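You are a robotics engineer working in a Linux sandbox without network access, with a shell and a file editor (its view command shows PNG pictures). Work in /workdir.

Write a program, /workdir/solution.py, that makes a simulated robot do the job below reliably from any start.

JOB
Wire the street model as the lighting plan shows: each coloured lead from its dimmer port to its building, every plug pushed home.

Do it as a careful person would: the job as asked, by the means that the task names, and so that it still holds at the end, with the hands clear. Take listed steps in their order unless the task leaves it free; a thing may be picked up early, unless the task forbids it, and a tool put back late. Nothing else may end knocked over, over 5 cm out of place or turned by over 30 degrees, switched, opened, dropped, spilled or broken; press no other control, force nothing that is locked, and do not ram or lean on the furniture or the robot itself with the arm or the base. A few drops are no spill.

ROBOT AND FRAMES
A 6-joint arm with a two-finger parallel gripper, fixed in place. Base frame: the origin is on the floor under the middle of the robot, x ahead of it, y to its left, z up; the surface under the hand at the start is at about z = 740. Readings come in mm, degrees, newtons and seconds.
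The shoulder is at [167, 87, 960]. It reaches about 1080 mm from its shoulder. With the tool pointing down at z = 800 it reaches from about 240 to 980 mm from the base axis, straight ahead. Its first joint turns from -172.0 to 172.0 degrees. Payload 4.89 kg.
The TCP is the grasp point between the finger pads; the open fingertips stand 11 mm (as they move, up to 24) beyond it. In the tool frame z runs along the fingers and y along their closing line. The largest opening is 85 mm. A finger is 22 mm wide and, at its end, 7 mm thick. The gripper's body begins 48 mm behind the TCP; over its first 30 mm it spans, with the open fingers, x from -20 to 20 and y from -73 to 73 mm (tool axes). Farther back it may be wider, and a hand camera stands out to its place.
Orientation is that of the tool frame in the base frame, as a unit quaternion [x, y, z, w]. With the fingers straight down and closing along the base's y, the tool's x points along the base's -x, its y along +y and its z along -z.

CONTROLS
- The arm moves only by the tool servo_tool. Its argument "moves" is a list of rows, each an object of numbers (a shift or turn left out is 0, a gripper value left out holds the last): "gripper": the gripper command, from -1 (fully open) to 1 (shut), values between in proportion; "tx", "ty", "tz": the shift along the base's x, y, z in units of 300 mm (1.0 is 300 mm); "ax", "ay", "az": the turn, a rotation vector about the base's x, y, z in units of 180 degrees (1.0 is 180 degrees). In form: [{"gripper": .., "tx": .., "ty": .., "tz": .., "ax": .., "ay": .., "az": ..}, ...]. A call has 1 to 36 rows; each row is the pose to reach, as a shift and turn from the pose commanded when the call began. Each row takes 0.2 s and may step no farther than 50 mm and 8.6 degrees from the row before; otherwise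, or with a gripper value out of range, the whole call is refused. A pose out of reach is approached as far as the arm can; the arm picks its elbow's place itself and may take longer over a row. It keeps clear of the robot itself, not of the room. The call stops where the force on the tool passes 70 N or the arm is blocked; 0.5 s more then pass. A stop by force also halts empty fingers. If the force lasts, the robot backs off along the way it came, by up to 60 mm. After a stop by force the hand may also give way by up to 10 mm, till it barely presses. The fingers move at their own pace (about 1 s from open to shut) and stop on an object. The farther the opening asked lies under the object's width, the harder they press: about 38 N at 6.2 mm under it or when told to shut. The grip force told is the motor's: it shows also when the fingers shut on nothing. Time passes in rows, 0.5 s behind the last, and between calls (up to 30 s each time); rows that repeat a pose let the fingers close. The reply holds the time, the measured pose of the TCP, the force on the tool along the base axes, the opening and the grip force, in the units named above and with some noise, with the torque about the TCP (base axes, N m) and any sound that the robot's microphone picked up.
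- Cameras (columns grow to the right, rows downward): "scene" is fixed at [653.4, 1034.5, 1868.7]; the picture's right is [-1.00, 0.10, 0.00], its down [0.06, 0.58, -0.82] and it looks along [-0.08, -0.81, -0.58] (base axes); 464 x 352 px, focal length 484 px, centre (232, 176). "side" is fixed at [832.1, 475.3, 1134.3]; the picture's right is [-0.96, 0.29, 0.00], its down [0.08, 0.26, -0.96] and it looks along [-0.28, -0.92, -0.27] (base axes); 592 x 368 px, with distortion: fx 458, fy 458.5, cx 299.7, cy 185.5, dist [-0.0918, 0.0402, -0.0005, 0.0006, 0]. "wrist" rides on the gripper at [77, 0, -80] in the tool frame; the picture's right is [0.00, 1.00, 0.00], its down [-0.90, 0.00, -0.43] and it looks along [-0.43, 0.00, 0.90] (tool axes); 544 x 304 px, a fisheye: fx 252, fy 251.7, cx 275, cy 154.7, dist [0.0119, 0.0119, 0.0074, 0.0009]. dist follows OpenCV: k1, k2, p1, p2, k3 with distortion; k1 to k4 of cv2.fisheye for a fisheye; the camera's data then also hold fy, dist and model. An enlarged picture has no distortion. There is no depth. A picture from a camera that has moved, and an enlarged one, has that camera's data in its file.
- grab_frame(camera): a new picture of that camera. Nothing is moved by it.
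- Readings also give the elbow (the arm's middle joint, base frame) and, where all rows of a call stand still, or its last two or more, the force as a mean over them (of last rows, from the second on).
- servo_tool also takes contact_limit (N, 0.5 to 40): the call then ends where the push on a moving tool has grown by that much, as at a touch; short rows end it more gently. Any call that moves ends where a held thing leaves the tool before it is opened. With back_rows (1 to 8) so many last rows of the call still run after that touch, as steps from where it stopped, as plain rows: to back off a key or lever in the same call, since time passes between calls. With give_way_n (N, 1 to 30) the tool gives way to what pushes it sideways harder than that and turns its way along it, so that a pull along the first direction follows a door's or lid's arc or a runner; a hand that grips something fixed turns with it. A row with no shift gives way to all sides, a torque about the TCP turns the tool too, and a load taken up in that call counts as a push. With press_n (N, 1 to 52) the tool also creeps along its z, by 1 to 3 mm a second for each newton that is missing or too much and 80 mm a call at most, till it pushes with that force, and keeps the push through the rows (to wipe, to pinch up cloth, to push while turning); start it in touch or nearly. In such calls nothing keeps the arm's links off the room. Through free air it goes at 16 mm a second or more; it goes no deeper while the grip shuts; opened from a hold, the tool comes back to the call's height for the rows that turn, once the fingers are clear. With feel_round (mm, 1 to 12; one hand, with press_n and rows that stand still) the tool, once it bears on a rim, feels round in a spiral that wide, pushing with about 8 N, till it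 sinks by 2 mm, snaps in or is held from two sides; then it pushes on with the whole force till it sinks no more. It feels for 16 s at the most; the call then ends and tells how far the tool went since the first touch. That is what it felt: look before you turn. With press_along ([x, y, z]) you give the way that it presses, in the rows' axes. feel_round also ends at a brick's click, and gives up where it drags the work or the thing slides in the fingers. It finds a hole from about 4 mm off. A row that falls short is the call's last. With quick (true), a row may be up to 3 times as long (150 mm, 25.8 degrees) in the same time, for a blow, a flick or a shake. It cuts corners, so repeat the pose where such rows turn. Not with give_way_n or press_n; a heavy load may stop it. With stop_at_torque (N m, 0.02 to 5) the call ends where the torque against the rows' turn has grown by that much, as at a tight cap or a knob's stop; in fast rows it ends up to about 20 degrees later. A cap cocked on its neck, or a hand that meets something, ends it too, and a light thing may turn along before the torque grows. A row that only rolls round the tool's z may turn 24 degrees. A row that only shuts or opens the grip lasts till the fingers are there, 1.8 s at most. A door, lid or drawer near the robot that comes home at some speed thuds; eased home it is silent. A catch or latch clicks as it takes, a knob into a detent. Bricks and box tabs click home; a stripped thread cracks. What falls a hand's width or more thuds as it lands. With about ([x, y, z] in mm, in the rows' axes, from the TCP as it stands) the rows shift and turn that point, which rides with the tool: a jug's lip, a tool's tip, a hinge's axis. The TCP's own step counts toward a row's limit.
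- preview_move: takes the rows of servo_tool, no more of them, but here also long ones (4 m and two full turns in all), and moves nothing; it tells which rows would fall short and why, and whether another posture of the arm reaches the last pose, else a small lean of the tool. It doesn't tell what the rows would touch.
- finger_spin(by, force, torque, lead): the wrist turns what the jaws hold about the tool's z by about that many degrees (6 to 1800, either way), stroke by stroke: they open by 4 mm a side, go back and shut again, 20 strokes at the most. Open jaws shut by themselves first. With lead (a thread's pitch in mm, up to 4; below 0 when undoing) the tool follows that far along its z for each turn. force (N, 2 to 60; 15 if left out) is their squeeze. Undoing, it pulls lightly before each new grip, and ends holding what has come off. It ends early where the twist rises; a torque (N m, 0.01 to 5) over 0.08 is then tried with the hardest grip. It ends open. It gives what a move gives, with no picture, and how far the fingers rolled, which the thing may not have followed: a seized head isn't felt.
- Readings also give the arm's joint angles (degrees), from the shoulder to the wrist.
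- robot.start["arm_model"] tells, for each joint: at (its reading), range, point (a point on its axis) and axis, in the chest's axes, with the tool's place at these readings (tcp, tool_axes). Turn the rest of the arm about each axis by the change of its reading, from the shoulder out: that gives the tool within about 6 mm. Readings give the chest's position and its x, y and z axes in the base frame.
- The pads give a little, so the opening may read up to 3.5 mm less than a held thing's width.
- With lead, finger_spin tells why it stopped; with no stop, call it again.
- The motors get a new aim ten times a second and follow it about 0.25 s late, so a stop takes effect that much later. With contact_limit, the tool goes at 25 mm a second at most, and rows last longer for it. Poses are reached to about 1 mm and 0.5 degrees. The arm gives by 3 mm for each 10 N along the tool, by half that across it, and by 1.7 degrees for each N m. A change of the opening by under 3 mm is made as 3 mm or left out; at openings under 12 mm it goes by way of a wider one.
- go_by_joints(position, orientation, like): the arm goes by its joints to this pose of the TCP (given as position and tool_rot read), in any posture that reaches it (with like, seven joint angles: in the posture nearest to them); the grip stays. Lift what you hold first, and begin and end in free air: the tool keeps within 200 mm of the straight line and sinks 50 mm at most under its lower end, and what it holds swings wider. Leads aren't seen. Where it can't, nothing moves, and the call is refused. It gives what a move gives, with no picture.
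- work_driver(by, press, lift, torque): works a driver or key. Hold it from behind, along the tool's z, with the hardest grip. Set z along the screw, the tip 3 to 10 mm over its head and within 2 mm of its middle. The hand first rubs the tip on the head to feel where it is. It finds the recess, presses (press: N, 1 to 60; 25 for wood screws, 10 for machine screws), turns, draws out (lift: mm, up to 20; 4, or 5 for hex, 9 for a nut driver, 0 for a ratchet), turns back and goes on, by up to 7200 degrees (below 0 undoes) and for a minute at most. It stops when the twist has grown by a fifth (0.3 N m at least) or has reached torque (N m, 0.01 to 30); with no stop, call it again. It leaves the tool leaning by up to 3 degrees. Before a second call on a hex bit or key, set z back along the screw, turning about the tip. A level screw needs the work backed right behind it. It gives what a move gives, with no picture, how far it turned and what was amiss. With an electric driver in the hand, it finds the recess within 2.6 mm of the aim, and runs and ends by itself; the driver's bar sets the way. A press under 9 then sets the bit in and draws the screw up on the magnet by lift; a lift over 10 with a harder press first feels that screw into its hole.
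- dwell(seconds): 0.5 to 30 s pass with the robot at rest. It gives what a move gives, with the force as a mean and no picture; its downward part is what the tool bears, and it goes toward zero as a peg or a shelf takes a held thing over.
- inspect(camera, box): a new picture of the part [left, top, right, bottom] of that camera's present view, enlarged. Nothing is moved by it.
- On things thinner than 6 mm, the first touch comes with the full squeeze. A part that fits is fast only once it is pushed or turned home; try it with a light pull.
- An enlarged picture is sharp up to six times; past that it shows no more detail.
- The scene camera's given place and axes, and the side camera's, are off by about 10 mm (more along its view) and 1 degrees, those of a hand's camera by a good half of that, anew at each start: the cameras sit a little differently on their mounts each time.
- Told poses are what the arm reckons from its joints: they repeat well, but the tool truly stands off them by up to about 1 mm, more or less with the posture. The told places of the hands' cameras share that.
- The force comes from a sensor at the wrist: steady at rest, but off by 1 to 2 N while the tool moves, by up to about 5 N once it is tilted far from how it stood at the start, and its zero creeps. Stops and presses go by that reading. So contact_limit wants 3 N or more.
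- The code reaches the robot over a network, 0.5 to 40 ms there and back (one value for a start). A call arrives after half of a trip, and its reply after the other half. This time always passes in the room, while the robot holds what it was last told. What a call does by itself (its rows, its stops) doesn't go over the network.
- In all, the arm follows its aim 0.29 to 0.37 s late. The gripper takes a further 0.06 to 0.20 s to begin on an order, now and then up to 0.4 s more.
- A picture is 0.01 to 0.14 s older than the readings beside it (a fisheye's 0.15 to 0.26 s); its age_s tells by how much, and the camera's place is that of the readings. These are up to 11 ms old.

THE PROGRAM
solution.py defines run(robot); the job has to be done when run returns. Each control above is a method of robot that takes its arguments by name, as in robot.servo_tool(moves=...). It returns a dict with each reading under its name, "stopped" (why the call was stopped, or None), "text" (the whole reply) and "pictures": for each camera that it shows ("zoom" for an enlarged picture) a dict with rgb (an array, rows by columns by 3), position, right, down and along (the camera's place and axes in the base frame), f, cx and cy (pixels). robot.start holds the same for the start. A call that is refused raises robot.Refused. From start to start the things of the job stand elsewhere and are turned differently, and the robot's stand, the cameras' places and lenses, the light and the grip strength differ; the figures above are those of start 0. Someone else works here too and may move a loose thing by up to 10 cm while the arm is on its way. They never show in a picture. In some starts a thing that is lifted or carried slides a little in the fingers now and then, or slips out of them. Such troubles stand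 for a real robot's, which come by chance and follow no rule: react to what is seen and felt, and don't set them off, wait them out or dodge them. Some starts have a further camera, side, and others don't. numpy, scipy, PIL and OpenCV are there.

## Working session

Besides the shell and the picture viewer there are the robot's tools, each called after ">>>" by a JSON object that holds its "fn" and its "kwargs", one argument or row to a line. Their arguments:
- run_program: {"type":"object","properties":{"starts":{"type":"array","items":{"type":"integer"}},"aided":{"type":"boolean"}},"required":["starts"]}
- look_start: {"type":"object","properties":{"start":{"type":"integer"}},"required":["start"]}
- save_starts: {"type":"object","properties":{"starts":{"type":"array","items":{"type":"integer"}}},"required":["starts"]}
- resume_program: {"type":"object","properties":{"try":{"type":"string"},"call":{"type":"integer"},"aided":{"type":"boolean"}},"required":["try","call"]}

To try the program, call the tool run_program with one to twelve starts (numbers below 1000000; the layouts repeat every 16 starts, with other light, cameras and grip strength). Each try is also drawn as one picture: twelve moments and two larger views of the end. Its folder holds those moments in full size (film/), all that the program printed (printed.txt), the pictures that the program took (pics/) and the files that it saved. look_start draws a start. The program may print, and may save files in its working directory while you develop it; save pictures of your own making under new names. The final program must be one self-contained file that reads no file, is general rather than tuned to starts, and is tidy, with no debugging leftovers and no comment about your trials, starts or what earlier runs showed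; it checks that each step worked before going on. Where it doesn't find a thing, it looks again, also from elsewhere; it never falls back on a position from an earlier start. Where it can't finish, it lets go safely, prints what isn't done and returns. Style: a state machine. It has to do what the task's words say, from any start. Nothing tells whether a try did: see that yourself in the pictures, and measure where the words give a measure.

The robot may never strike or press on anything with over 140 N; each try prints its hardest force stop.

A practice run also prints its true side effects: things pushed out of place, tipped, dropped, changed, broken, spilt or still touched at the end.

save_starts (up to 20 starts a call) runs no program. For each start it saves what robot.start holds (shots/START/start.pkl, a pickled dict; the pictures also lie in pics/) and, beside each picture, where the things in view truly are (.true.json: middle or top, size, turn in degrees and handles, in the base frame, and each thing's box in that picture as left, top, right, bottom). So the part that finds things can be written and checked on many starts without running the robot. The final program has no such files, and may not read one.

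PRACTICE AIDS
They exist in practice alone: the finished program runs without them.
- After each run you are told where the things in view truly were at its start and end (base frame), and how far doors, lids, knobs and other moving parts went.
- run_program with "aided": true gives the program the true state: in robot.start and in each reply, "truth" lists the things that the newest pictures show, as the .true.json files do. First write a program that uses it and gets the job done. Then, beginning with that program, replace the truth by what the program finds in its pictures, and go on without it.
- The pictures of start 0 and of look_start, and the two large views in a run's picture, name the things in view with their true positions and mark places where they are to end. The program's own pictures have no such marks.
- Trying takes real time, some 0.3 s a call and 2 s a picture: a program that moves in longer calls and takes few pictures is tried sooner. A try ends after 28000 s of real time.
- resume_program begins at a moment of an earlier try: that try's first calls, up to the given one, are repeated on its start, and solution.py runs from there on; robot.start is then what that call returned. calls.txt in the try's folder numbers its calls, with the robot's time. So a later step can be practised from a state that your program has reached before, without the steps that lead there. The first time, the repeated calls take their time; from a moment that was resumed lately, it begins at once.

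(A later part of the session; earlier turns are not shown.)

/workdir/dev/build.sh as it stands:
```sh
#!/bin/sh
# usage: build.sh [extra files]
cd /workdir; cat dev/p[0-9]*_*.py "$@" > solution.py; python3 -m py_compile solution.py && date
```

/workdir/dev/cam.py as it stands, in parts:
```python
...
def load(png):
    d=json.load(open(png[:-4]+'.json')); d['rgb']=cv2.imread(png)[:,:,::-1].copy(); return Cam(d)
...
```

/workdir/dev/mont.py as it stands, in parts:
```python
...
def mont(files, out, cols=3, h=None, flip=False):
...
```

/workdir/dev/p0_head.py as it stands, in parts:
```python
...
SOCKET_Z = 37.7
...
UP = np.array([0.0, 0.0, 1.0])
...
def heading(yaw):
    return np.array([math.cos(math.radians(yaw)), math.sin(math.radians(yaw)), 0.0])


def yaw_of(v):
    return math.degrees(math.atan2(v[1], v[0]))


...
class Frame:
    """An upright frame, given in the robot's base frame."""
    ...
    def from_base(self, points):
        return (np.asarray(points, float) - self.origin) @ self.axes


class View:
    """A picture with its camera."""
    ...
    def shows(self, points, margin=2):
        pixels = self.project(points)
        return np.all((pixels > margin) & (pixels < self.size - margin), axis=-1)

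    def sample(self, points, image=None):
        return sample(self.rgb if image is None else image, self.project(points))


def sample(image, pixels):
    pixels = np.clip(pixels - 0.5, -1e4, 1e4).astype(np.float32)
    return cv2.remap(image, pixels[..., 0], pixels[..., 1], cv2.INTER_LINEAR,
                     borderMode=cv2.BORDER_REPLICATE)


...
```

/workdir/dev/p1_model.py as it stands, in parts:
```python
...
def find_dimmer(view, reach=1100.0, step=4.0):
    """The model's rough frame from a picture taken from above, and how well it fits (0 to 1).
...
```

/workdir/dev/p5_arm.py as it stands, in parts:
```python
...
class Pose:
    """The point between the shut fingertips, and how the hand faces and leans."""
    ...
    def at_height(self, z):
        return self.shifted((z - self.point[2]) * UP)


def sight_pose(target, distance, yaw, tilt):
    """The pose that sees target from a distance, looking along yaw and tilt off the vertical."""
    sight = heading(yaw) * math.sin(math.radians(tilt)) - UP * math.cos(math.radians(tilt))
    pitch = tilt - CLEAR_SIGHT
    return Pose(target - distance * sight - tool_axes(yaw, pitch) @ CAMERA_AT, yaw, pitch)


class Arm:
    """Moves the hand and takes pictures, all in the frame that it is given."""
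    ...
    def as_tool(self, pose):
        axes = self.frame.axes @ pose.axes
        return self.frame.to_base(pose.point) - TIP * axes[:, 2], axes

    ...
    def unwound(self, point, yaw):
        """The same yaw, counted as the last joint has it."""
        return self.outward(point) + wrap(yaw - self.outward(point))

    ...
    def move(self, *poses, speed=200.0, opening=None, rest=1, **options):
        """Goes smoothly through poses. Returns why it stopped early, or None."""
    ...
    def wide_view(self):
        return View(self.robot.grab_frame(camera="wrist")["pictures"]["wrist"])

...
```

```bash
cd /workdir; cat dev/p5_arm.py dev/t_collect.py dev/lib.py dev/mont.py
```

```text
# ---------------------------------------------------------------- the arm

TIP = 23.5
CAMERA_AT = np.array([77.0, 0.0, -80.0 - TIP])
CLEAR_SIGHT = 16.0


@dataclass(frozen=True)
class Pose:
    """The point between the shut fingertips, and how the hand faces and leans."""
    point: np.ndarray
    yaw: float
    pitch: float

    @property
    def axes(self):
        return tool_axes(self.yaw, self.pitch)

    @property
    def vector(self):
        return np.r_[self.point, self.yaw, self.pitch]

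    def shifted(self, by):
        return Pose(self.point + by, self.yaw, self.pitch)

    def at_height(self, z):
        return self.shifted((z - self.point[2]) * UP)


def sight_pose(target, distance, yaw, tilt):
    """The pose that sees target from a distance, looking along yaw and tilt off the vertical."""
    sight = heading(yaw) * math.sin(math.radians(tilt)) - UP * math.cos(math.radians(tilt))
    pitch = tilt - CLEAR_SIGHT
    return Pose(target - distance * sight - tool_axes(yaw, pitch) @ CAMERA_AT, yaw, pitch)


class Arm:
    """Moves the hand and takes pictures, all in the frame that it is given."""

    def __init__(self, robot):
        self.robot = robot
        self.frame = Frame((0.0, 0.0, TABLE_Z), 0.0)
        self.mount = np.zeros(6)
        self.reading = robot.start
        self.aim_tcp, self.aim_axes = self.measured_tool()
        model = robot.start["arm_model"]
        points = np.array(model["point"], float)
        sideways = np.array(model["axis"][1], float)
        flat = points - np.outer(points @ sideways, sideways)
        self.shoulder = np.array(robot.start["chest position"], float) + points[0]
        self.side_offset = float((points[5] - points[0]) @ sideways)
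        self.span = np.linalg.norm(flat[3] - flat[1]) + np.linalg.norm(flat[4] - flat[3])
        self.wrist_link, self.hand_length = abs(np.array(model["axis"])[5:] @ (model["tcp"] - points[5]))
        start = robot.start["pictures"]["wrist"]
        self.wrist_lens = View(start)

    def measured_tool(self):
        return (np.array(self.reading["position"], float),
                Rotation.from_quat(self.reading["tool_rot"]).as_matrix())

    def as_pose(self, tcp, axes):
        point = self.frame.from_base(tcp + TIP * axes[:, 2])
        axes = self.frame.axes.T @ axes
        yaw = self.unwound(point, yaw_of(axes[:, 1]) - 90.0)
        return Pose(point, yaw, math.degrees(math.atan2(axes[:, 2] @ heading(yaw), -axes[2, 2])))

    def as_tool(self, pose):
        axes = self.frame.axes @ pose.axes
        return self.frame.to_base(pose.point) - TIP * axes[:, 2], axes

    @property
    def pose(self):
        """The pose that was last asked for."""
        return self.as_pose(self.aim_tcp, self.aim_axes)

    @property
    def measured(self):
        return self.as_pose(*self.measured_tool())

    @property
    def gap(self):
        return self.reading["finger_gap"]

    @property
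    def force(self):
        return np.array(self.reading.get("mean force", self.reading["wrist_force"])) @ self.frame.axes

    def outward(self, point):
        """The yaw of the arm's plane when the hand is at point."""
        reach = self.frame.to_base(point) - self.shoulder
        lean = math.asin(min(self.side_offset / max(np.hypot(*reach[:2]), 1.0), 1.0))
        return yaw_of(reach) - math.degrees(lean) - self.frame.yaw

    def unwound(self, point, yaw):
        """The same yaw, counted as the last joint has it."""
        return self.outward(point) + wrap(yaw - self.outward(point))

    def reaches(self, pose, spare=12.0):
        tcp, axes = self.as_tool(pose)
        wrist = tcp - self.hand_length * axes[:, 2]
        outward = self.outward(self.frame.from_base(wrist))
        sideways = heading(outward + self.frame.yaw + 90.0)
        link = unit(np.cross(axes[:, 2], sideways))
        stretch = np.linalg.norm(wrist - self.side_offset * sideways - self.wrist_link * link
                                 - self.shoulder)
        return (230.0 < stretch < self.span - spare and np.hypot(*tcp[:2]) > 300.0
                and abs(wrap(pose.yaw - outward)) < 162.0)

    def call(self, control, **arguments):
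        self.reading = getattr(self.robot, control)(**arguments)
        return self.reading

    def move(self, *poses, speed=200.0, opening=None, rest=1, **options):
        """Goes smoothly through poses. Returns why it stopped early, or None."""
        knots = np.array([self.pose.vector] + [
            Pose(p.point, self.unwound(p.point, p.yaw), p.pitch).vector for p in poses])
        steps = np.diff(knots, axis=0)
        times = np.maximum(np.linalg.norm(steps[:, :3], axis=1) / speed,
                           np.hypot(steps[:, 3], steps[:, 4]) / 36.0) + 1e-6
        stamps = np.r_[0.0, np.cumsum(times)]
        calls = math.ceil(stamps[-1] / 5.4)
        for part in range(calls):
            duration = stamps[-1] / calls
            count, ease = math.ceil(duration / 0.2), min(5, math.ceil(duration / 0.2))
            pace = np.convolve(np.ones(count), np.ones(ease))
            moments = (part + np.cumsum(pace) / pace.sum()) * duration
            path = np.stack([np.interp(moments, stamps, column) for column in knots.T], 1)
            path = [Pose(row[:3], row[3], row[4]) for row in path]
            path += path[-1:] * (rest if part == calls - 1 else 0)
            stopped = self.follow(path, opening, **options)
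            if stopped:
                return stopped
        return None

    def follow(self, path, opening=None, **options):
        tools, rows = [self.as_tool(pose) for pose in path], []
        for tcp, axes in tools:
            shift = (tcp - self.aim_tcp) / 300.0
            twist = Rotation.from_matrix(axes @ self.aim_axes.T).as_rotvec() / math.pi
            rows.append(dict(zip(("tx", "ty", "tz", "ax", "ay", "az"), map(float, [*shift, *twist]))))
        if opening is not None:
            rows[0]["gripper"] = self.grip_command(opening)
        stopped = self.call("servo_tool", moves=rows, **options)["stopped"]
        self.aim_tcp, self.aim_axes = self.measured_tool() if stopped else tools[-1]
        return stopped

    @staticmethod
    def grip_command(opening):
        return float(np.clip(1.0 - opening / 42.5, -1.0, 1.0))

    def grip(self, opening):
        self.call("servo_tool", moves=[{"gripper": self.grip_command(opening)}])
        return self.gap

    def told_view(self, box):
        return View(self.robot.inspect(camera="wrist", box=[int(round(b)) for b in box])["pictures"]["zoom"])

    def wide_view(self):
        return View(self.robot.grab_frame(camera="wrist")["pictures"]["wrist"])

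    def lens(self):
        """The wrist camera's whole view as it stands, without a new picture."""
        tcp, axes = self.measured_tool()
        start_axes = Rotation.from_quat(self.robot.start["tool_rot"]).as_matrix()
        view = copy.copy(self.wrist_lens)
        view.place = tcp + axes @ start_axes.T @ (view.place - self.robot.start["position"])
        view.axes = view.axes @ start_axes @ axes.T
        return view.corrected(self.mount).seen_in(self.frame)

    def picture_of(self, points):
        """An enlarged picture that takes in these points."""
        lens = self.lens()
        pixels = lens.project(points).reshape(-1, 2)
        low = np.clip(pixels.min(0), 0, lens.size - 50)
        high = np.clip(pixels.max(0), low + 50, lens.size)
        return self.told_view([*low, *high]).corrected(self.mount).seen_in(self.frame)


def run(robot):
    arm = Arm(robot)
    here = arm.pose
    az = yaw_of(here.point)
    print(arm.side_offset, arm.span, arm.wrist_link, arm.hand_length) if False else None
    arm.move(here.at_height(480), Pose(520 * heading(az) + 490 * UP, az, 0.0), rest=2)
    frame, score = find_dimmer(arm.wide_view())
    arm.frame = frame
    sightings = []
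    for k, (y, yaw, tilt) in enumerate([(0, 0, 50), (0, 35, 50), (185, 0, 50), (185, -30, 30), (0, 0, 25), (0, -35, 50), (-155, 0, 50), (-155, 30, 30)]):
        pose = sight_pose(np.array([0, y, SOCKET_Z]), 220, yaw, tilt)
        pose = Pose(pose.point, pose.yaw, pose.pitch)
        if k == 0: arm.move(pose.at_height(400))
        st = arm.move(pose, rest=2)
        if st: print(st)
        told = arm.told_view([125, 4, 425, 304])
        view = told.corrected(arm.mount).seen_in(arm.frame)
        for j, place in enumerate(socket_places()):
            hole = find_hole(view, place, 13 if k < 2 else 7)
            if hole is not None:
                sightings.append((told, j, view.project(hole)))
        arm.frame, arm.mount, err = fit_model(sightings, arm.frame)
    print(round(score, 2), len(sightings), arm.frame.origin.round(1), round(arm.frame.yaw, 2), arm.mount.round(2), round(err, 2))
    import pickle
    pickle.dump([(t.__dict__|{'rgb':None},j,p) for t,j,p in sightings],open('sight.pkl','wb'))
    out = dict(frame=(arm.frame.origin, arm.frame.yaw), mount=arm.mount, views={})
    def keep(name, v): out['views'][name] = v.__dict__
    for k in (2, 6): keep(f'label{k}', sorted({id(s[0]): s[0] for s in sightings}.values(), key=lambda v: [id(s[0]) for s in sightings].index(id(v)))[k].corrected(arm.mount).seen_in(arm.frame))
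    arm.move(arm.pose.at_height(300), sight_pose(np.array([310, 0, 160.]), 520, 0, 56), rest=2)
    keep('plan', arm.picture_of(np.array([[290, y, z] for y in (-340, 340) for z in (0, 280)])))
    for name, yc in (('left', 450), ('right', -420)):
        target = np.array([40.0, yc, 0])
        for tilt in range(15, 60, 5):
            pose = sight_pose(target, 540, 0, tilt)
            if arm.reaches(pose): break
        st = arm.move(pose, rest=2)
        if st: print(name, tilt, pose.point.round(), st)
        for i, (x, y) in enumerate(itertools.product((-110, 190), (-130, 130))):
            keep(f'{name}{i}', arm.picture_of(np.array([[x + a, yc + y + b, 0] for a in (-165, 165) for b in (-145, 145)])))
        out[name] = arm.reading
    out['truth'] = robot.grab_frame(camera='scene').get('truth')
    pickle.dump(out, open('data.pkl', 'wb'))
import glob, os, json, pickle, sys
_d=os.path.dirname(os.path.abspath(__file__))
for _f in sorted(glob.glob(_d+'/p[0-9]*_*.py')): exec(compile(open(_f).read(),_f,'exec'))
np.set_printoptions(precision=1,suppress=True,linewidth=160)
def loadview(png):
    d=json.load(open(png[:-4]+'.json')); d['rgb']=cv2.imread(png)[:,:,::-1].copy(); return View(d)
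from mont import mont
import sys, cv2, numpy as np
def mont(files, out, cols=3, h=None, flip=False):
    ims=[cv2.imread(f) if isinstance(f,str) else f for f in files]
    if flip: ims=[cv2.rotate(i,cv2.ROTATE_180) for i in ims]
    if h: ims=[cv2.resize(i,(int(i.shape[1]*h/i.shape[0]),h),interpolation=cv2.INTER_AREA if h<i.shape[0] else cv2.INTER_CUBIC) for i in ims]
    H=max(i.shape[0] for i in ims); W=max(i.shape[1] for i in ims)
    rows=(len(ims)+cols-1)//cols
    o=np.zeros((rows*H,cols*W,3),np.uint8)
    for k,i in enumerate(ims):
        o[k//cols*H:k//cols*H+i.shape[0],k%cols*W:k%cols*W+i.shape[1]]=i
        if isinstance(files[k],str): cv2.putText(o,files[k].split('/')[-1][:-4],(k%cols*W+3,k//cols*H+14),0,0.45,(0,255,255),1)
    cv2.imwrite(out,o)
if __name__=='__main__':
    a=sys.argv[1:]
    mont(a[4:],a[0],int(a[1]),int(a[2]) or None,bool(int(a[3])))
```

View /workdir/start0/pics/000_scene.png

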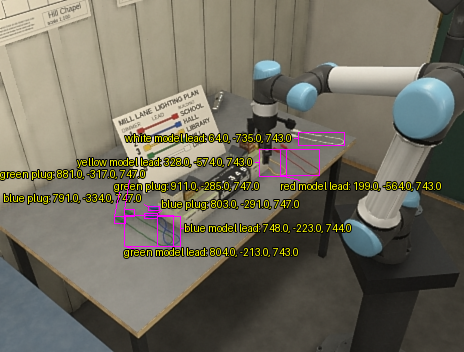

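```bash
cd /workdir; ls runs/010_start20 runs/010_start20/pics; cat runs/010_start20/printed.txt; python3 dev/mont.py v/a.png 4 380 1 runs/010_start20/pics/*zoom.png
```

```text
runs/010_start20:
calls.txt
film
film.png
pics
printed.txt
sight.pkl
solution.py

runs/010_start20/pics:
000_scene.json
000_scene.png
000_side.json
000_side.png
000_wrist.json
000_wrist.png
002_wrist.json
002_wrist.png
006_zoom.json
006_zoom.png
009_zoom.json
009_zoom.png
011_zoom.json
011_zoom.png
014_zoom.json
014_zoom.png
016_zoom.json
016_zoom.png
019_zoom.json
019_zoom.png
021_zoom.json
021_zoom.png
023_zoom.json
023_zoom.png
numpy/_core/fromnumeric.py:3860: RuntimeWarning: Mean of empty slice.
  return _methods._mean(a, axis=axis, dtype=dtype,
numpy/_core/_methods.py:144: RuntimeWarning: invalid value encountered in scalar divide
  ret = ret.dtype.type(ret / rcount)
0.87 4 [ 490.8 -388.6  739. ] -45.47 [ 2.36  6.02 -3.67 -0.35  0.39  0.13] 0.04
Traceback (most recent call last):
  File "solution.py", line 442, in run
    for k in (2, 6): keep(f'label{k}', sorted({id(s[0]): s[0] for s in sightings}.values(), key=lambda v: [id(s[0]) for s in sightings].index(id(v)))[k].corrected(arm.mount).seen_in(arm.frame))
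                                       ~~~~~~~~~~~~~~~~~~~~~~~~~~~~~~~~~~~~~~~~~~~~~~~~~~~~~~~~~~~~~~~~~~~~~~~~~~~~~~~~~~~~~~~~~~~~~~~~~~~~~~~~~~~~~~^^^
IndexError: list index out of range
```

View /workdir/v/a.png

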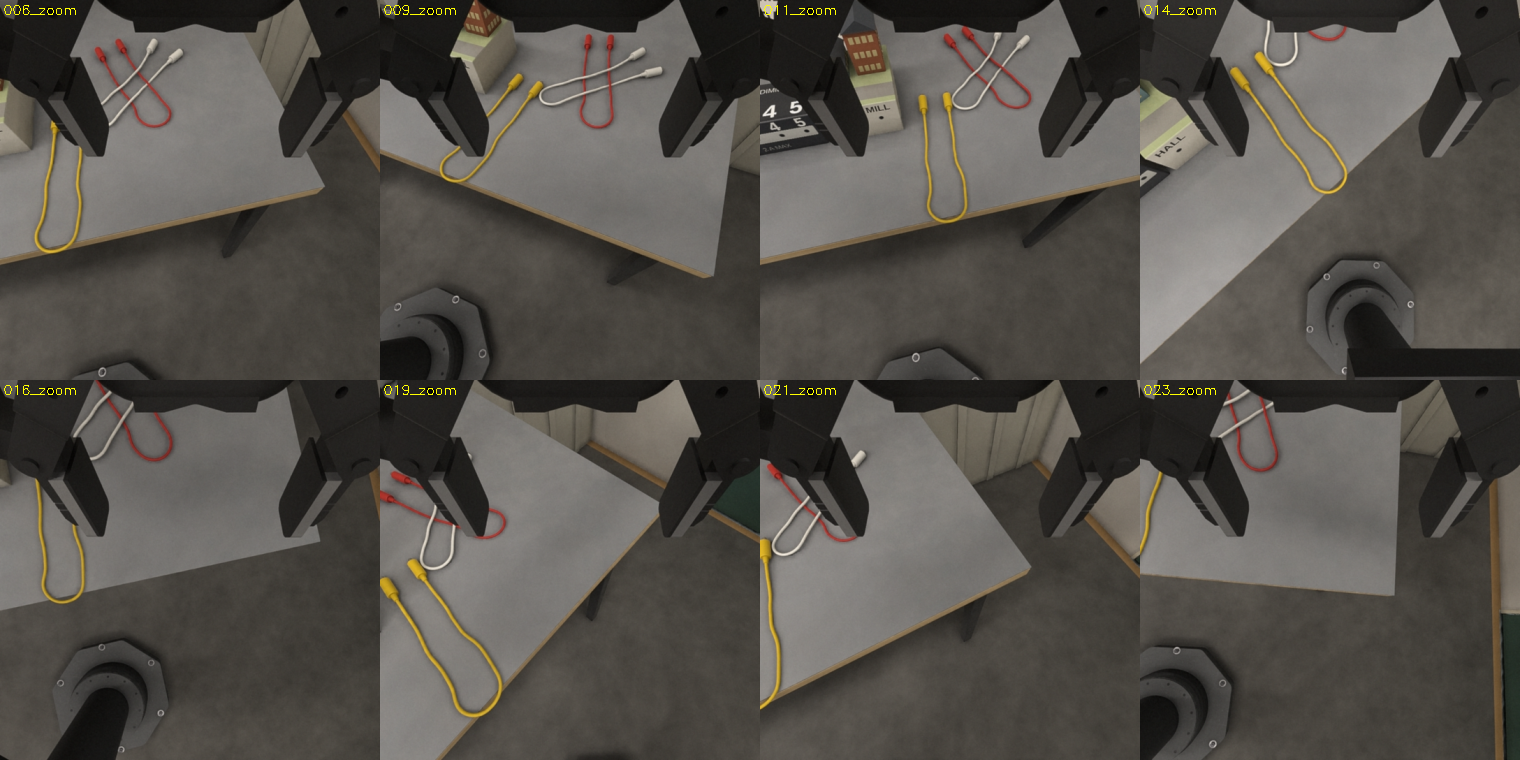

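```bash
cd /workdir; cat runs/010_start20/calls.txt | cut -c1-250; python3 - <<'E'
import json,glob
for f in sorted(glob.glob('runs/010_start20/pics/*[mt].json')):
    d=json.load(open(f)); print(f[-14:],d['position'],d['along'])
E
cat runs/010_start19/calls.txt | cut -c1-200 | head -12
```

```text
1 3.7 s servo_tool
2 3.7 s grab_frame
3 9.2 s servo_tool
4 12.5 s servo_tool
5 12.5 s inspect
6 15.3 s servo_tool
7 15.4 s inspect
8 18.4 s servo_tool
9 18.4 s inspect
10 21.5 s servo_tool
11 21.6 s inspect
12 24.4 s servo_tool
13 24.4 s inspect
14 27.5 s servo_tool
15 27.5 s inspect
16 29.4 s servo_tool
17 29.4 s inspect
18 32.5 s servo_tool
19 32.5 s inspect
000_wrist.json [-43.7, -592.1, 1177.1] [0.4313, -0.0002, -0.9022]
002_wrist.json [-9.7, -477.2, 1330.1] [0.2261, -0.3667, -0.9025]
/006_zoom.json [-8.9, -477.0, 1066.4] [0.2262, -0.3663, -0.9025]
/009_zoom.json [-55.8, -543.2, 1066.3] [0.3941, -0.1746, -0.9023]
/011_zoom.json [122.1, -346.4, 1066.1] [0.2263, -0.3664, -0.9025]
/014_zoom.json [221.2, -391.6, 1098.7] [-0.0748, -0.1088, -0.9912]
/016_zoom.json [79.7, -546.7, 1103.4] [-0.0737, -0.0692, -0.9948]
/019_zoom.json [89.9, -450.6, 1064.9] [-0.0316, -0.4322, -0.9013]
/021_zoom.json [-28.3, -531.1, 1065.1] [0.1322, -0.4091, -0.9029]
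/023_zoom.json [-4.8, -599.2, 1097.1] [0.0024, -0.2035, -0.9791]
1 1.8 s servo_tool
2 1.8 s grab_frame
3 10.3 s servo_tool
4 13.5 s servo_tool
5 13.5 s inspect
6 16.4 s servo_tool
7 16.4 s inspect
8 19.4 s servo_tool
9 19.4 s inspect
10 22.3 s servo_tool
11 22.3 s inspect
12 25.2 s servo_tool
```

```bash
cd /workdir; ls runs/010_start19/pics | head -20; cat > dev/t_x.py <<'E'


def run(robot):
    arm = Arm(robot)
    print(robot.start["text"][:900])
    here = arm.pose
    az = yaw_of(here.point)
    print(here, az)
    arm.move(here.at_height(480), Pose(520 * heading(az) + 490 * UP, az, 0.0), rest=2)
    print(arm.reading["text"])
    frame, score = find_dimmer(arm.wide_view())
    print(frame.origin, frame.yaw, score)
    arm.frame = frame
    pose = sight_pose(np.array([0, 0, SOCKET_Z]), 220, 0, 50)
    print(arm.pose, pose)
    arm.move(pose.at_height(400))
    print(arm.reading["text"])
E
dev/build.sh dev/t_x.py
```

```text
000_scene.json
000_scene.png
000_side.json
000_side.png
000_wrist.json
000_wrist.png
002_wrist.json
002_wrist.png
006_zoom.json
006_zoom.png
009_zoom.json
009_zoom.png
011_zoom.json
011_zoom.png
014_zoom.json
014_zoom.png
016_zoom.json
016_zoom.png
019_zoom.json
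019_zoom.png
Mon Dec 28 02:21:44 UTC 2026
```

>>> {"fn": "run_program", "kwargs": {
  "starts": [20],
  "aided": true
}}

```text
start 20: the program ran to its end; ended at 9 s after 3 calls; force stops 0; side effects: none; picture: runs/012_start20/film.png
truly, at the start (base frame, mm): red model lead middle [269.0, -737.0, 744.0]; red plug middle [391.0, -775.0, 747.0], turned -121.0 degrees; blue model lead middle [750.0, -72.0, 743.0]; blue plug middle [794.0, -193.0, 747.0], turned -170.0 degrees; blue plug middle [750.0, -200.0, 747.0], turned -170.0 degrees; yellow model lead middle [241.0, -515.0, 743.0]; yellow plug middle [338.0, -601.0, 747.0], turned -141.0 degrees; yellow plug middle [304.0, -628.0, 747.0], turned -141.0 degrees; green model lead middle [736.0, -199.0, 744.0]; green plug middle [848.0, -241.0, 747.0], turned -106.0 degrees; green plug middle [836.0, -284.0, 747.0], turned -106.0 degrees; white model lead middle [282.0, -724.0, 745.0]; white plug middle [259.0, -850.0, 747.0], turned 174.0 degrees
truly, at the end (base frame, mm): red model lead middle [269.0, -737.0, 744.0]; red plug middle [391.0, -775.0, 747.0], turned -121.0 degrees; red plug middle [372.0, -817.0, 747.0], turned -121.0 degrees; blue model lead middle [750.0, -72.0, 743.0]; blue plug middle [794.0, -193.0, 747.0], turned -170.0 degrees; blue plug middle [750.0, -200.0, 747.0], turned -170.0 degrees; yellow model lead middle [241.0, -515.0, 743.0]; yellow plug middle [338.0, -601.0, 747.0], turned -141.0 degrees; yellow plug middle [304.0, -628.0, 747.0], turned -141.0 degrees; green model lead middle [736.0, -199.0, 744.0]; green plug middle [848.0, -241.0, 747.0], turned -106.0 degrees; green plug middle [836.0, -284.0, 747.0], turned -106.0 degrees; white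 model lead middle [282.0, -724.0, 745.0]; white plug middle [316.0, -850.0, 747.0], turned -164.0 degrees; white plug middle [259.0, -850.0, 747.0], turned 174.0 degrees
t: 0.0
position: [32.2, -592.7, 1097.4]
tool_rot: [0.0, 1.0, 0.0, 0.0]
wrist_force: [0.0, 0.0, 0.0]
wrist_torque: [0.0, 0.0, 0.0]
finger_gap: 85.2
grasp_force: 0.0
joint angles: [-105.7, 11.9, 0.0, 83.4, 95.3, 90.0, -105.8]
elbow: [42.9, -85.9, 1375.9]
chest position: [-0.2, 0.2, 960.1]
chest axes: [[1.0, 0.0002, 0.0], [-0.0002, 1.0, 0.0], [0.0, 0.0, 1.0]]
Pose(point=array([  32.2, -592.7,  333.9]), yaw=-2.842170943040401e-14, pitch=0.0) -86.89031177014994
t: 3.7
position: [29.6, -543.2, 1250.3]
tool_rot: [0.489, 0.873, 0.0, 0.0]
wrist_force: [-0.1, -0.1, 0.3]
wrist_torque: [0.04, -0.02, 0.0]
finger_gap: 85.2
grasp_force: 0.2
joint angles: [-107.5, 7.0, 0.0, 66.7, 73.6, 90.0, -48.9]
elbow: [50.9, -51.0, 1382.0]
out of reach, approached as far as the arm can: row 15 (row 15: the arm would meet the robot's body; short by 6.0 mm and 7.0 degrees)
joints allow a turn about the tool's z of: [220.0, -120.0]
chest position: [-0.2, 0.2, 960.1]
chest axes: [[1.0, 0.0, 0.0], [0.0, 1.0, 0.0], [0.0, 0.0, 1.0]]
[ 470.78679656 -386.78679656  740.        ] -45.0 0.8705927664818065
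Pose(point=array([-219.29538366, -406.60444798,  490.        ]), yaw=-41.89031177014992, pitch=0.0) Pose(point=array([-46.81741889,   0.        , 136.36573894]), yaw=0, pitch=34.0)
t: 8.6
position: [30.7, -542.9, 1250.4]
tool_rot: [0.489, 0.873, 0.0, 0.0]
wrist_force: [0.3, -0.3, 0.1]
wrist_torque: [0.07, 0.03, 0.0]
finger_gap: 85.2
grasp_force: 0.1
joint angles: [-107.4, 6.9, 0.0, 66.8, 73.6, 90.0, -48.9]
elbow: [51.9, -51.0, 1382.0]
out of reach, approached as far as the arm can: row 1 (row 1: the arm would meet the robot's body; short by 7.0 mm and 1.0 degrees)
joints allow a turn about the tool's z of: [220.0, -120.0]
chest position: [-0.2, 0.2, 960.1]
chest axes: [[1.0, 0.0, 0.0], [0.0, 1.0, 0.0], [0.0, 0.0, 1.0]]
```

```bash
cd /workdir; ls runs/012_start20/film; python3 - <<'E'
import pickle,numpy as np
np.set_printoptions(precision=1,suppress=True,linewidth=160)
for s in (0,4,9):
    d=pickle.load(open(f'shots/{s}/start.pkl','rb'))
    print(s,d['position'],d['joint angles'],d['elbow']); print(np.array(d['arm_model']['point'])); print(d['arm_model']['range'])
print(d.keys())
E
```

```text
00_0s.png
01_0s.png
02_0s.png
03_9s.png
04_9s.png
05_9s.png
06_9s.png
07_9s.png
08_9s.png
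09_9s.png
10_9s.png
11_9s.png
0 [418.6, -229.8, 1025.8] [-51.0, -9.8, 0.0, 116.2, 106.4, 90.0, -51.0] [20.0, 60.1, 1378.9]
[[  60.     0.     0. ]
 [ 167.3   86.8    0. ]
 [ 167.3   86.8    0. ]
 [  20.2   60.4  418.9]
 [ 256.7 -231.9  307.9]
 [ 355.4 -152.   307.9]
 [ 418.3 -229.7  207.9]]
[[-170.0, 170.0], [-95.0, 112.0], [0.0, 0.0], [2.0, 164.0], [-66.0, 273.0], [-170.0, 170.0], [-175.0, 175.0]]
4 [248.0, -438.0, 1021.8] [-83.1, -2.1, 0.0, 110.0, 107.9, 90.0, -83.0] [65.1, 16.1, 1385.0]
[[  60.     0.     0. ]
 [ 197.    16.6    0. ]
 [ 197.    16.6    0. ]
 [  65.1   16.1  424.7]
 [ 110.  -354.1  303.8]
 [ 236.1 -338.8  303.8]
 [ 248.1 -438.   203.8]]
[[-170.0, 170.0], [-95.0, 112.0], [0.0, 0.0], [2.0, 164.0], [-66.0, 273.0], [-170.0, 170.0], [-175.0, 175.0]]
9 [456.5, -373.4, 1046.9] [-57.4, 6.5, 0.0, 97.2, 103.5, 90.2, -57.5] [91.8, -36.9, 1381.9]
[[  60.     0.     0. ]
 [ 176.3   74.3    0. ]
 [ 176.3   74.3    0. ]
 [  91.9  -36.9  422.3]
 [ 296.8 -357.9  329.4]
 [ 403.8 -289.6  329.4]
 [ 457.2 -373.7  229. ]]
[[-170.0, 170.0], [-95.0, 112.0], [0.0, 0.0], [2.0, 164.0], [-66.0, 273.0], [-170.0, 170.0], [-175.0, 175.0]]
dict_keys(['stopped', 'text', 't', 'position', 'tool_rot', 'wrist_force', 'wrist_torque', 'finger_gap', 'grasp_force', 'joint angles', 'elbow', 'chest position', 'chest axes', 'pictures', 'arm_model'])
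```

View /workdir/runs/012_start20/film.png

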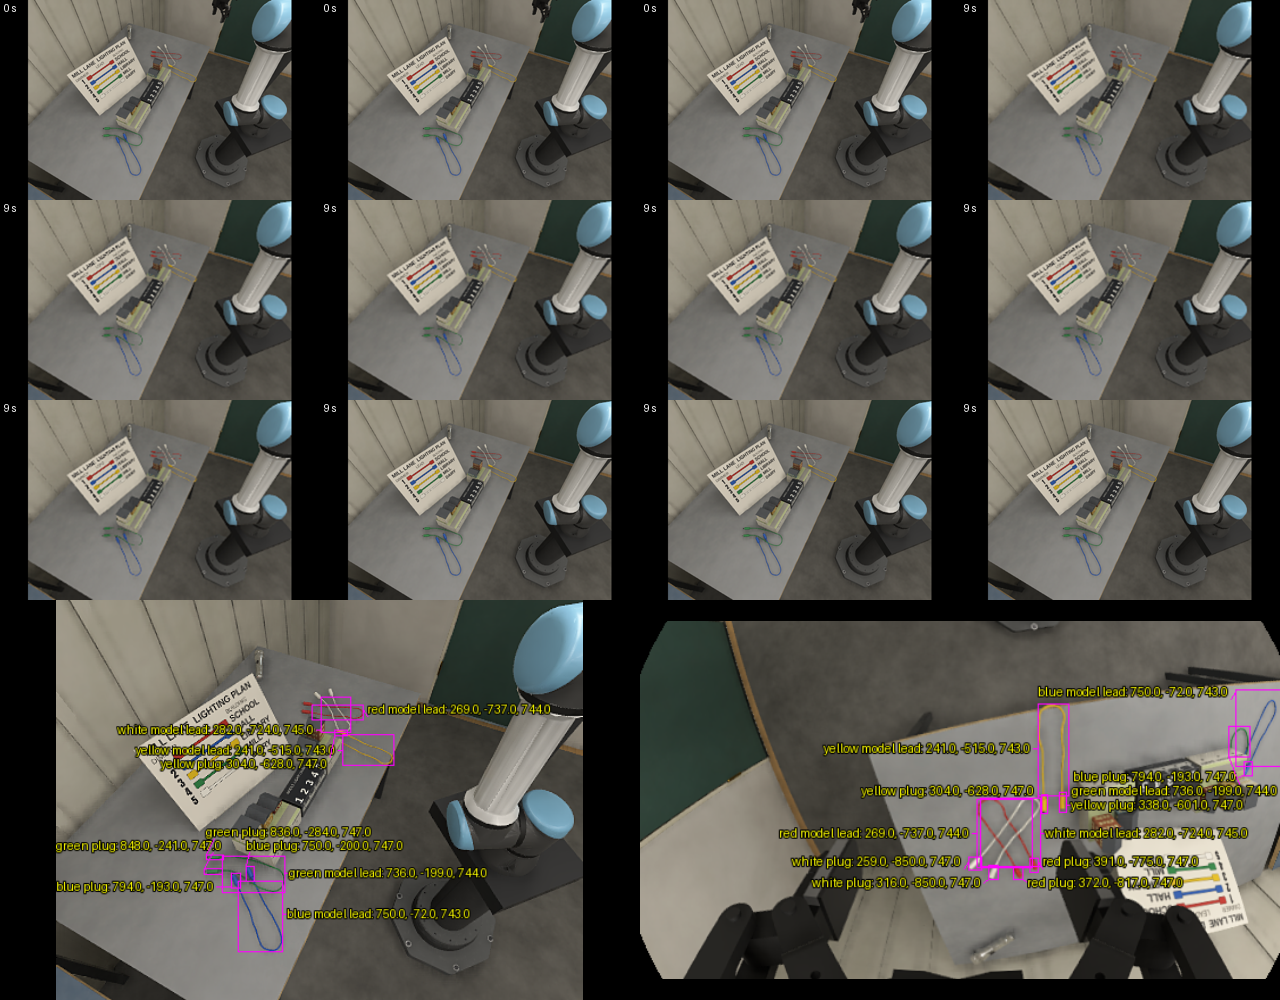

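```bash
cd /workdir; cat > dev/t_x.py <<'E'


def preview(arm, *poses):
    rows = []
    knots = np.array([arm.pose.vector] + [Pose(p.point, arm.unwound(p.point, p.yaw), p.pitch).vector for p in poses])
    for a, b in zip(knots, knots[1:]):
        for f in (0.25, 0.5, 0.75, 1):
            v = a + f * (b - a)
            tcp, axes = arm.as_tool(Pose(v[:3], v[3], v[4]))
            shift = (tcp - arm.aim_tcp) / 300.0
            twist = Rotation.from_matrix(axes @ arm.aim_axes.T).as_rotvec() / math.pi
            rows.append(dict(zip(("tx", "ty", "tz", "ax", "ay", "az"), map(float, [*shift, *twist]))))
    return arm.robot.preview_move(moves=rows)


def run(robot):
    import time
    arm = Arm(robot)
    r = preview(arm, Pose(520 * heading(-87) + 490 * UP, -87, 0)); print({k: v for k, v in r.items()})
    r = preview(arm, Pose(620 * heading(-87) + 290 * UP, -87, 0)); print({k: v for k, v in r.items()})
    t = time.time()
    for az in (-100, -87, -60, -30, 0):
      for rad in (400, 520, 650):
        line = ''
        for z in (100, 300, 400, 490):
            for rel in (-90, 0, 45, 90):
                r = preview(arm, Pose(620 * heading(az) + 250 * UP, az, 0), Pose(rad * heading(az) + z * UP, az + rel, 0))
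                tx = r['text']
                line += 'B' if 'body' in tx else ('x' if 'short by' in tx else '.')
            line += ' '
        print(az, rad, line)
    print(time.time() - t)
E
dev/build.sh dev/t_x.py
```

```text
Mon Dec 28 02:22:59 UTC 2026
```

>>> {"fn": "run_program", "kwargs": {
  "starts": [20],
  "aided": true
}}

```text
start 20: the program ran to its end; ended at 2 s after 242 calls; force stops 0; side effects: none; picture: runs/013_start20/film.png
truly, at the start (base frame, mm): red model lead middle [269.0, -737.0, 744.0]; red plug middle [391.0, -775.0, 747.0], turned -121.0 degrees; blue model lead middle [750.0, -72.0, 743.0]; blue plug middle [794.0, -193.0, 747.0], turned -170.0 degrees; blue plug middle [750.0, -200.0, 747.0], turned -170.0 degrees; yellow model lead middle [241.0, -515.0, 743.0]; yellow plug middle [338.0, -601.0, 747.0], turned -141.0 degrees; yellow plug middle [304.0, -628.0, 747.0], turned -141.0 degrees; green model lead middle [736.0, -199.0, 744.0]; green plug middle [848.0, -241.0, 747.0], turned -106.0 degrees; green plug middle [836.0, -284.0, 747.0], turned -106.0 degrees; white model lead middle [282.0, -724.0, 745.0]; white plug middle [259.0, -850.0, 747.0], turned 174.0 degrees
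truly, at the end (base frame, mm): red model lead middle [269.0, -737.0, 744.0]; red plug middle [391.0, -775.0, 747.0], turned -121.0 degrees; blue model lead middle [750.0, -72.0, 743.0]; blue plug middle [794.0, -193.0, 747.0], turned -170.0 degrees; blue plug middle [750.0, -200.0, 747.0], turned -170.0 degrees; yellow model lead middle [241.0, -515.0, 743.0]; yellow plug middle [338.0, -601.0, 747.0], turned -141.0 degrees; yellow plug middle [304.0, -628.0, 747.0], turned -141.0 degrees; green model lead middle [736.0, -199.0, 744.0]; green plug middle [848.0, -241.0, 747.0], turned -106.0 degrees; green plug middle [836.0, -284.0, 747.0], turned -106.0 degrees; white model lead middle [282.0, -724.0, 745.0]; white plug middle [259.0, -850.0, 747.0], turned 174.0 degrees
737.0, 744.0], 'corners': [[352.0, -806.0, 747.0], [372.0, -764.0, 747.0], [199.0, -683.0, 742.0], [182.0, -715.0, 744.0]], 'top_z': 747.0}, {'name': 'red plug', 'centre': [391.0, -775.0, 747.0], 'size': [14.0, 14.0, 50.0], 'yaw': -121.0, 'tilt': 90, 'foot_top_z': [740.0, 754.0]}, {'name': 'blue model lead', 'centre': [750.0, -72.0, 743.0], 'corners': [[790.0, -170.0, 747.0], [757.0, 11.0, 742.0], [721.0, 12.0, 742.0], [746.0, -178.0, 747.0]], 'top_z': 747.0}, {'name': 'blue plug', 'centre': [794.0, -193.0, 747.0], 'size': [14.0, 14.0, 50.0], 'yaw': -170.0, 'tilt': 90, 'foot_top_z': [740.0, 754.0]}, {'name': 'blue plug', 'centre': [750.0, -200.0, 747.0], 'size': [14.0, 14.0, 50.0], 'yaw': -170.0, 'tilt': 90, 'foot_top_z': [740.0, 754.0]}, {'name': 'yellow model lead', 'centre': [241.0, -515.0, 743.0], 'corners': [[324.0, -583.0, 747.0], [202.0, -436.0, 742.0], [173.0, -462.0, 742.0], [290.0, -611.0, 747.0]], 'top_z': 747.0}, {'name': 'yellow plug', 'centre': [338.0, -601.0, 747.0], 'size': [14.0,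 14.0, 50.0], 'yaw': -141.0, 'tilt': 90, 'foot_top_z': [740.0, 754.0]}, {'name': 'yellow plug', 'centre': [304.0, -628.0, 747.0], 'size': [14.0, 14.0, 50.0], 'yaw': -141.0, 'tilt': 90, 'foot_top_z': [740.0, 754.0]}, {'name': 'green model lead', 'centre': [736.0, -199.0, 744.0], 'corners': [[814.0, -277.0, 747.0], [826.0, -235.0, 747.0], [689.0, -126.0, 743.0], [662.0, -162.0, 742.0]], 'top_z': 749.0}, {'name': 'green plug', 'centre': [848.0, -241.0, 747.0], 'size': [14.0, 14.0, 50.0], 'yaw': -106.0, 'tilt': 90, 'foot_top_z': [740.0, 754.0]}, {'name': 'green plug', 'centre': [836.0, -284.0, 747.0], 'size': [14.0, 14.0, 50.0], 'yaw': -106.0, 'tilt': 90, 'foot_top_z': [740.0, 754.0]}, {'name': 'white model lead', 'centre': [282.0, -724.0, 745.0], 'corners': [[310.0, -828.0, 748.0], [298.0, -636.0, 742.0], [262.0, -638.0, 746.0], [261.0, -828.0, 747.0]], 'top_z': 748.0}, {'name': 'white plug', 'centre': [259.0, -850.0, 747.0], 'size': [14.0, 14.0, 50.0], 'yaw': 174.0, 'tilt': 90, 'foot_top_z': [739.0, 755.0]}], 'pictures': {}}
-100 400 BBBB BBBB BBBB BBBB 
-100 520 BBBB BBBB BBBB BBBB 
-100 650 BBBB BBBB BBBB BBBB 
-87 400 BBBB BBBB BBBB BBBB 
-87 520 .... .... .... BBBB 
-87 650 .... .... .... .... 
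-60 400 .... .... .... BBBB 
-60 520 .... .... .... .... 
-60 650 .... .... .... .... 
-30 400 .... .... .... .... 
-30 520 .... .... .... .... 
-30 650 .... .... .... .... 
0 400 .... .... .... .... 
0 520 .... .... .... .... 
0 650 .... .... .... .... 
36.60757350921631
```

```bash
cd /workdir; cat >> dev/lib.py <<'E'
def loaddata(s):
    f=glob.glob(f'/workdir/runs/01[01]_start{s}/data.pkl')
    if not f: return None
    d=pickle.load(open(f[0],'rb'))
    for k,v in d['views'].items():
        w=View.__new__(View); w.__dict__.update(v); d['views'][k]=w
    d['frame']=Frame(*d['frame'])
    return d
def bgr(a): return np.ascontiguousarray(a[:,:,::-1])
E
python3 - <<'E'
import sys; sys.path.insert(0,'dev'); from lib import *
ims=[]
for s in (16,17,19,22,25,27):
    d=loaddata(s); ims.append(bgr(d['views']['plan'].rgb))
mont(ims,'v/a.png',3,None,True)
E
```

```text
(no output)
```

View /workdir/v/a.png

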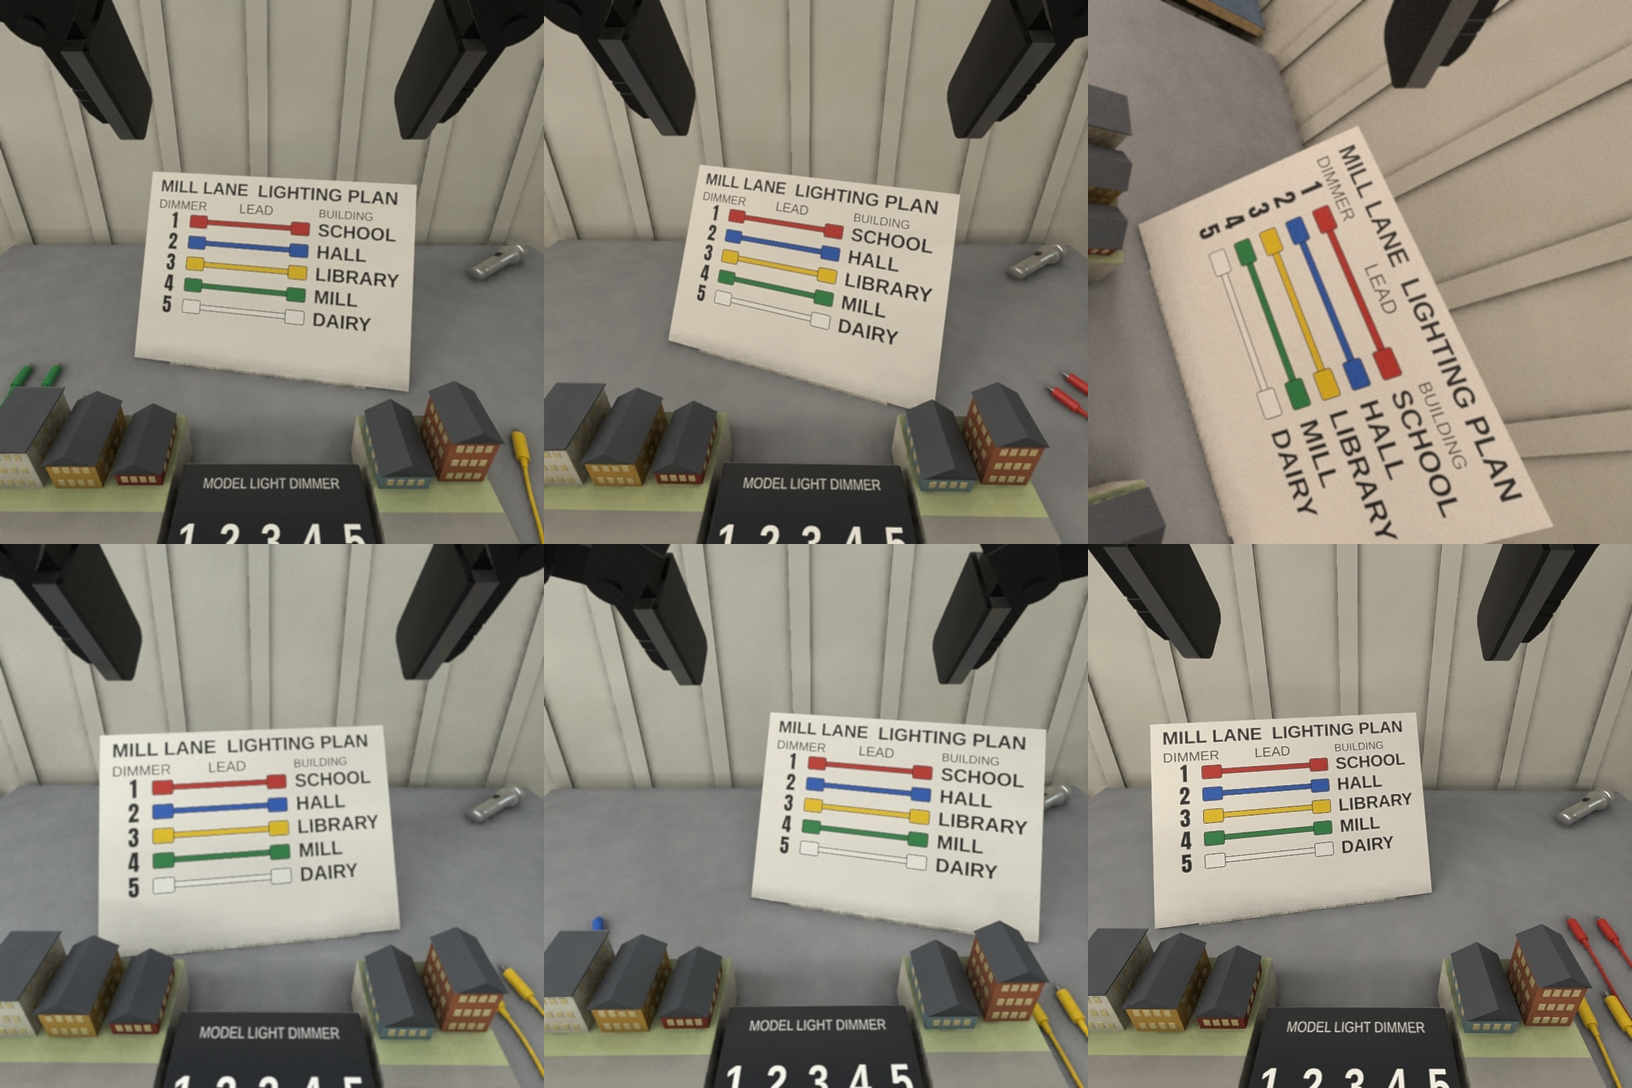

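```bash
cd /workdir; python3 - <<'E'
import sys; sys.path.insert(0,'dev'); from lib import *
import collections
acc=collections.defaultdict(list)
for s in range(16,32):
    d=loaddata(s)
    if d is None or s==19: continue
    F=d['frame']
    tr=d['truth']
    for t in tr:
        if 'plan' in t['name'] and s<23: print(s,{k:v for k,v in t.items() if k!='name'},F.from_base(t['centre']))
    for side in ('left','right'):
        for i in range(4):
            v=d['views'][f'{side}{i}']
            neutral=np.median(np.concatenate([d['views'][f'{side}{k}'].rgb[200:340,200:340].reshape(-1,3) for k in range(4)]),0)
            for t in tr:
                if t['name'].endswith('plug'):
                    p=F.from_base(t['centre'])
                    if v.shows(p,20):
                        c=v.sample(p[None,None]+np.random.randn(4,4,3)*[1.5,1.5,0]).reshape(-1,3).mean(0)
                        acc[t['name']].append(np.r_[c/neutral,neutral])
np.set_printoptions(precision=2)
for k,a in acc.items():
    a=np.array(a); print(k,len(a),np.percentile(a,[10,50,90],axis=0).round(2).tolist())
E
```

```text
blue plug 33 [[0.34, 0.58, 1.01, 119.0, 120.0, 116.6], [0.39, 0.65, 1.19, 138.0, 136.0, 129.0], [0.46, 0.71, 1.25, 142.6, 142.8, 141.6]]
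green plug 38 [[0.38, 0.83, 0.49, 124.6, 122.1, 118.1], [0.42, 0.94, 0.54, 138.0, 136.0, 129.0], [0.5, 0.99, 0.62, 143.0, 144.0, 144.0]]
red plug 31 [[1.19, 0.35, 0.3, 106.0, 105.0, 100.0], [1.3, 0.42, 0.36, 116.0, 114.0, 108.0], [1.39, 0.49, 0.45, 124.0, 124.0, 122.0]]
white plug 36 [[1.6, 1.58, 1.51, 106.5, 106.5, 100.0], [1.68, 1.65, 1.59, 118.0, 114.0, 109.0], [1.81, 1.78, 1.71, 124.0, 124.0, 122.0]]
yellow plug 30 [[1.27, 1.03, 0.23, 106.0, 105.0, 100.0], [1.45, 1.19, 0.28, 116.0, 114.0, 108.0], [1.57, 1.29, 0.37, 124.0, 124.0, 122.0]]
```

```bash
cd /workdir; grep -l -i plan shots/*/pics/*.true.json | head -20; python3 - <<'E'
import json,glob
for f in sorted(glob.glob('shots/*/pics/*.true.json')):
    d=json.load(open(f))
    L=d if isinstance(d,list) else d.get('things',d)
    for t in L:
        if isinstance(t,dict) and not ('lead' in t['name'] or 'plug' in t['name']): print(f,t)
E
```

```text
shots/11/pics/000_scene.true.json
shots/11/pics/000_side.true.json
shots/11/pics/000_wrist.true.json
shots/6/pics/000_scene.true.json
shots/6/pics/000_side.true.json
shots/6/pics/000_wrist.true.json
shots/11/pics/000_scene.true.json {'name': 'lighting plan', 'centre': [801.0, -555.0, 872.0], 'size': [420.0, 190.0, 264.0], 'yaw': -126.0, 'tilt': 0, 'foot_top_z': [740.0, 1004.0], 'box': [256, 64, 356, 180]}
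shots/11/pics/000_side.true.json {'name': 'lighting plan', 'centre': [801.0, -555.0, 872.0], 'size': [420.0, 190.0, 264.0], 'yaw': -126.0, 'tilt': 0, 'foot_top_z': [740.0, 1004.0], 'box': [143, 102, 308, 232]}
shots/11/pics/000_wrist.true.json {'name': 'lighting plan', 'centre': [801.0, -555.0, 872.0], 'size': [420.0, 190.0, 264.0], 'yaw': -126.0, 'tilt': 0, 'foot_top_z': [740.0, 1004.0], 'box': [-26, 122, 230, 390]}
shots/6/pics/000_scene.true.json {'name': 'lighting plan', 'centre': [782.0, -639.0, 872.0], 'size': [420.0, 190.0, 264.0], 'yaw': -129.0, 'tilt': 0, 'foot_top_z': [740.0, 1004.0], 'box': [89, 53, 225, 190]}
shots/6/pics/000_side.true.json {'name': 'lighting plan', 'centre': [782.0, -639.0, 872.0], 'size': [420.0, 190.0, 264.0], 'yaw': -129.0, 'tilt': 0, 'foot_top_z': [740.0, 1004.0], 'box': [148, 110, 309, 224]}
shots/6/pics/000_wrist.true.json {'name': 'lighting plan', 'centre': [782.0, -639.0, 872.0], 'size': [420.0, 190.0, 264.0], 'yaw': -129.0, 'tilt': 0, 'foot_top_z': [740.0, 1004.0], 'box': [-1, 161, 266, 376]}
```

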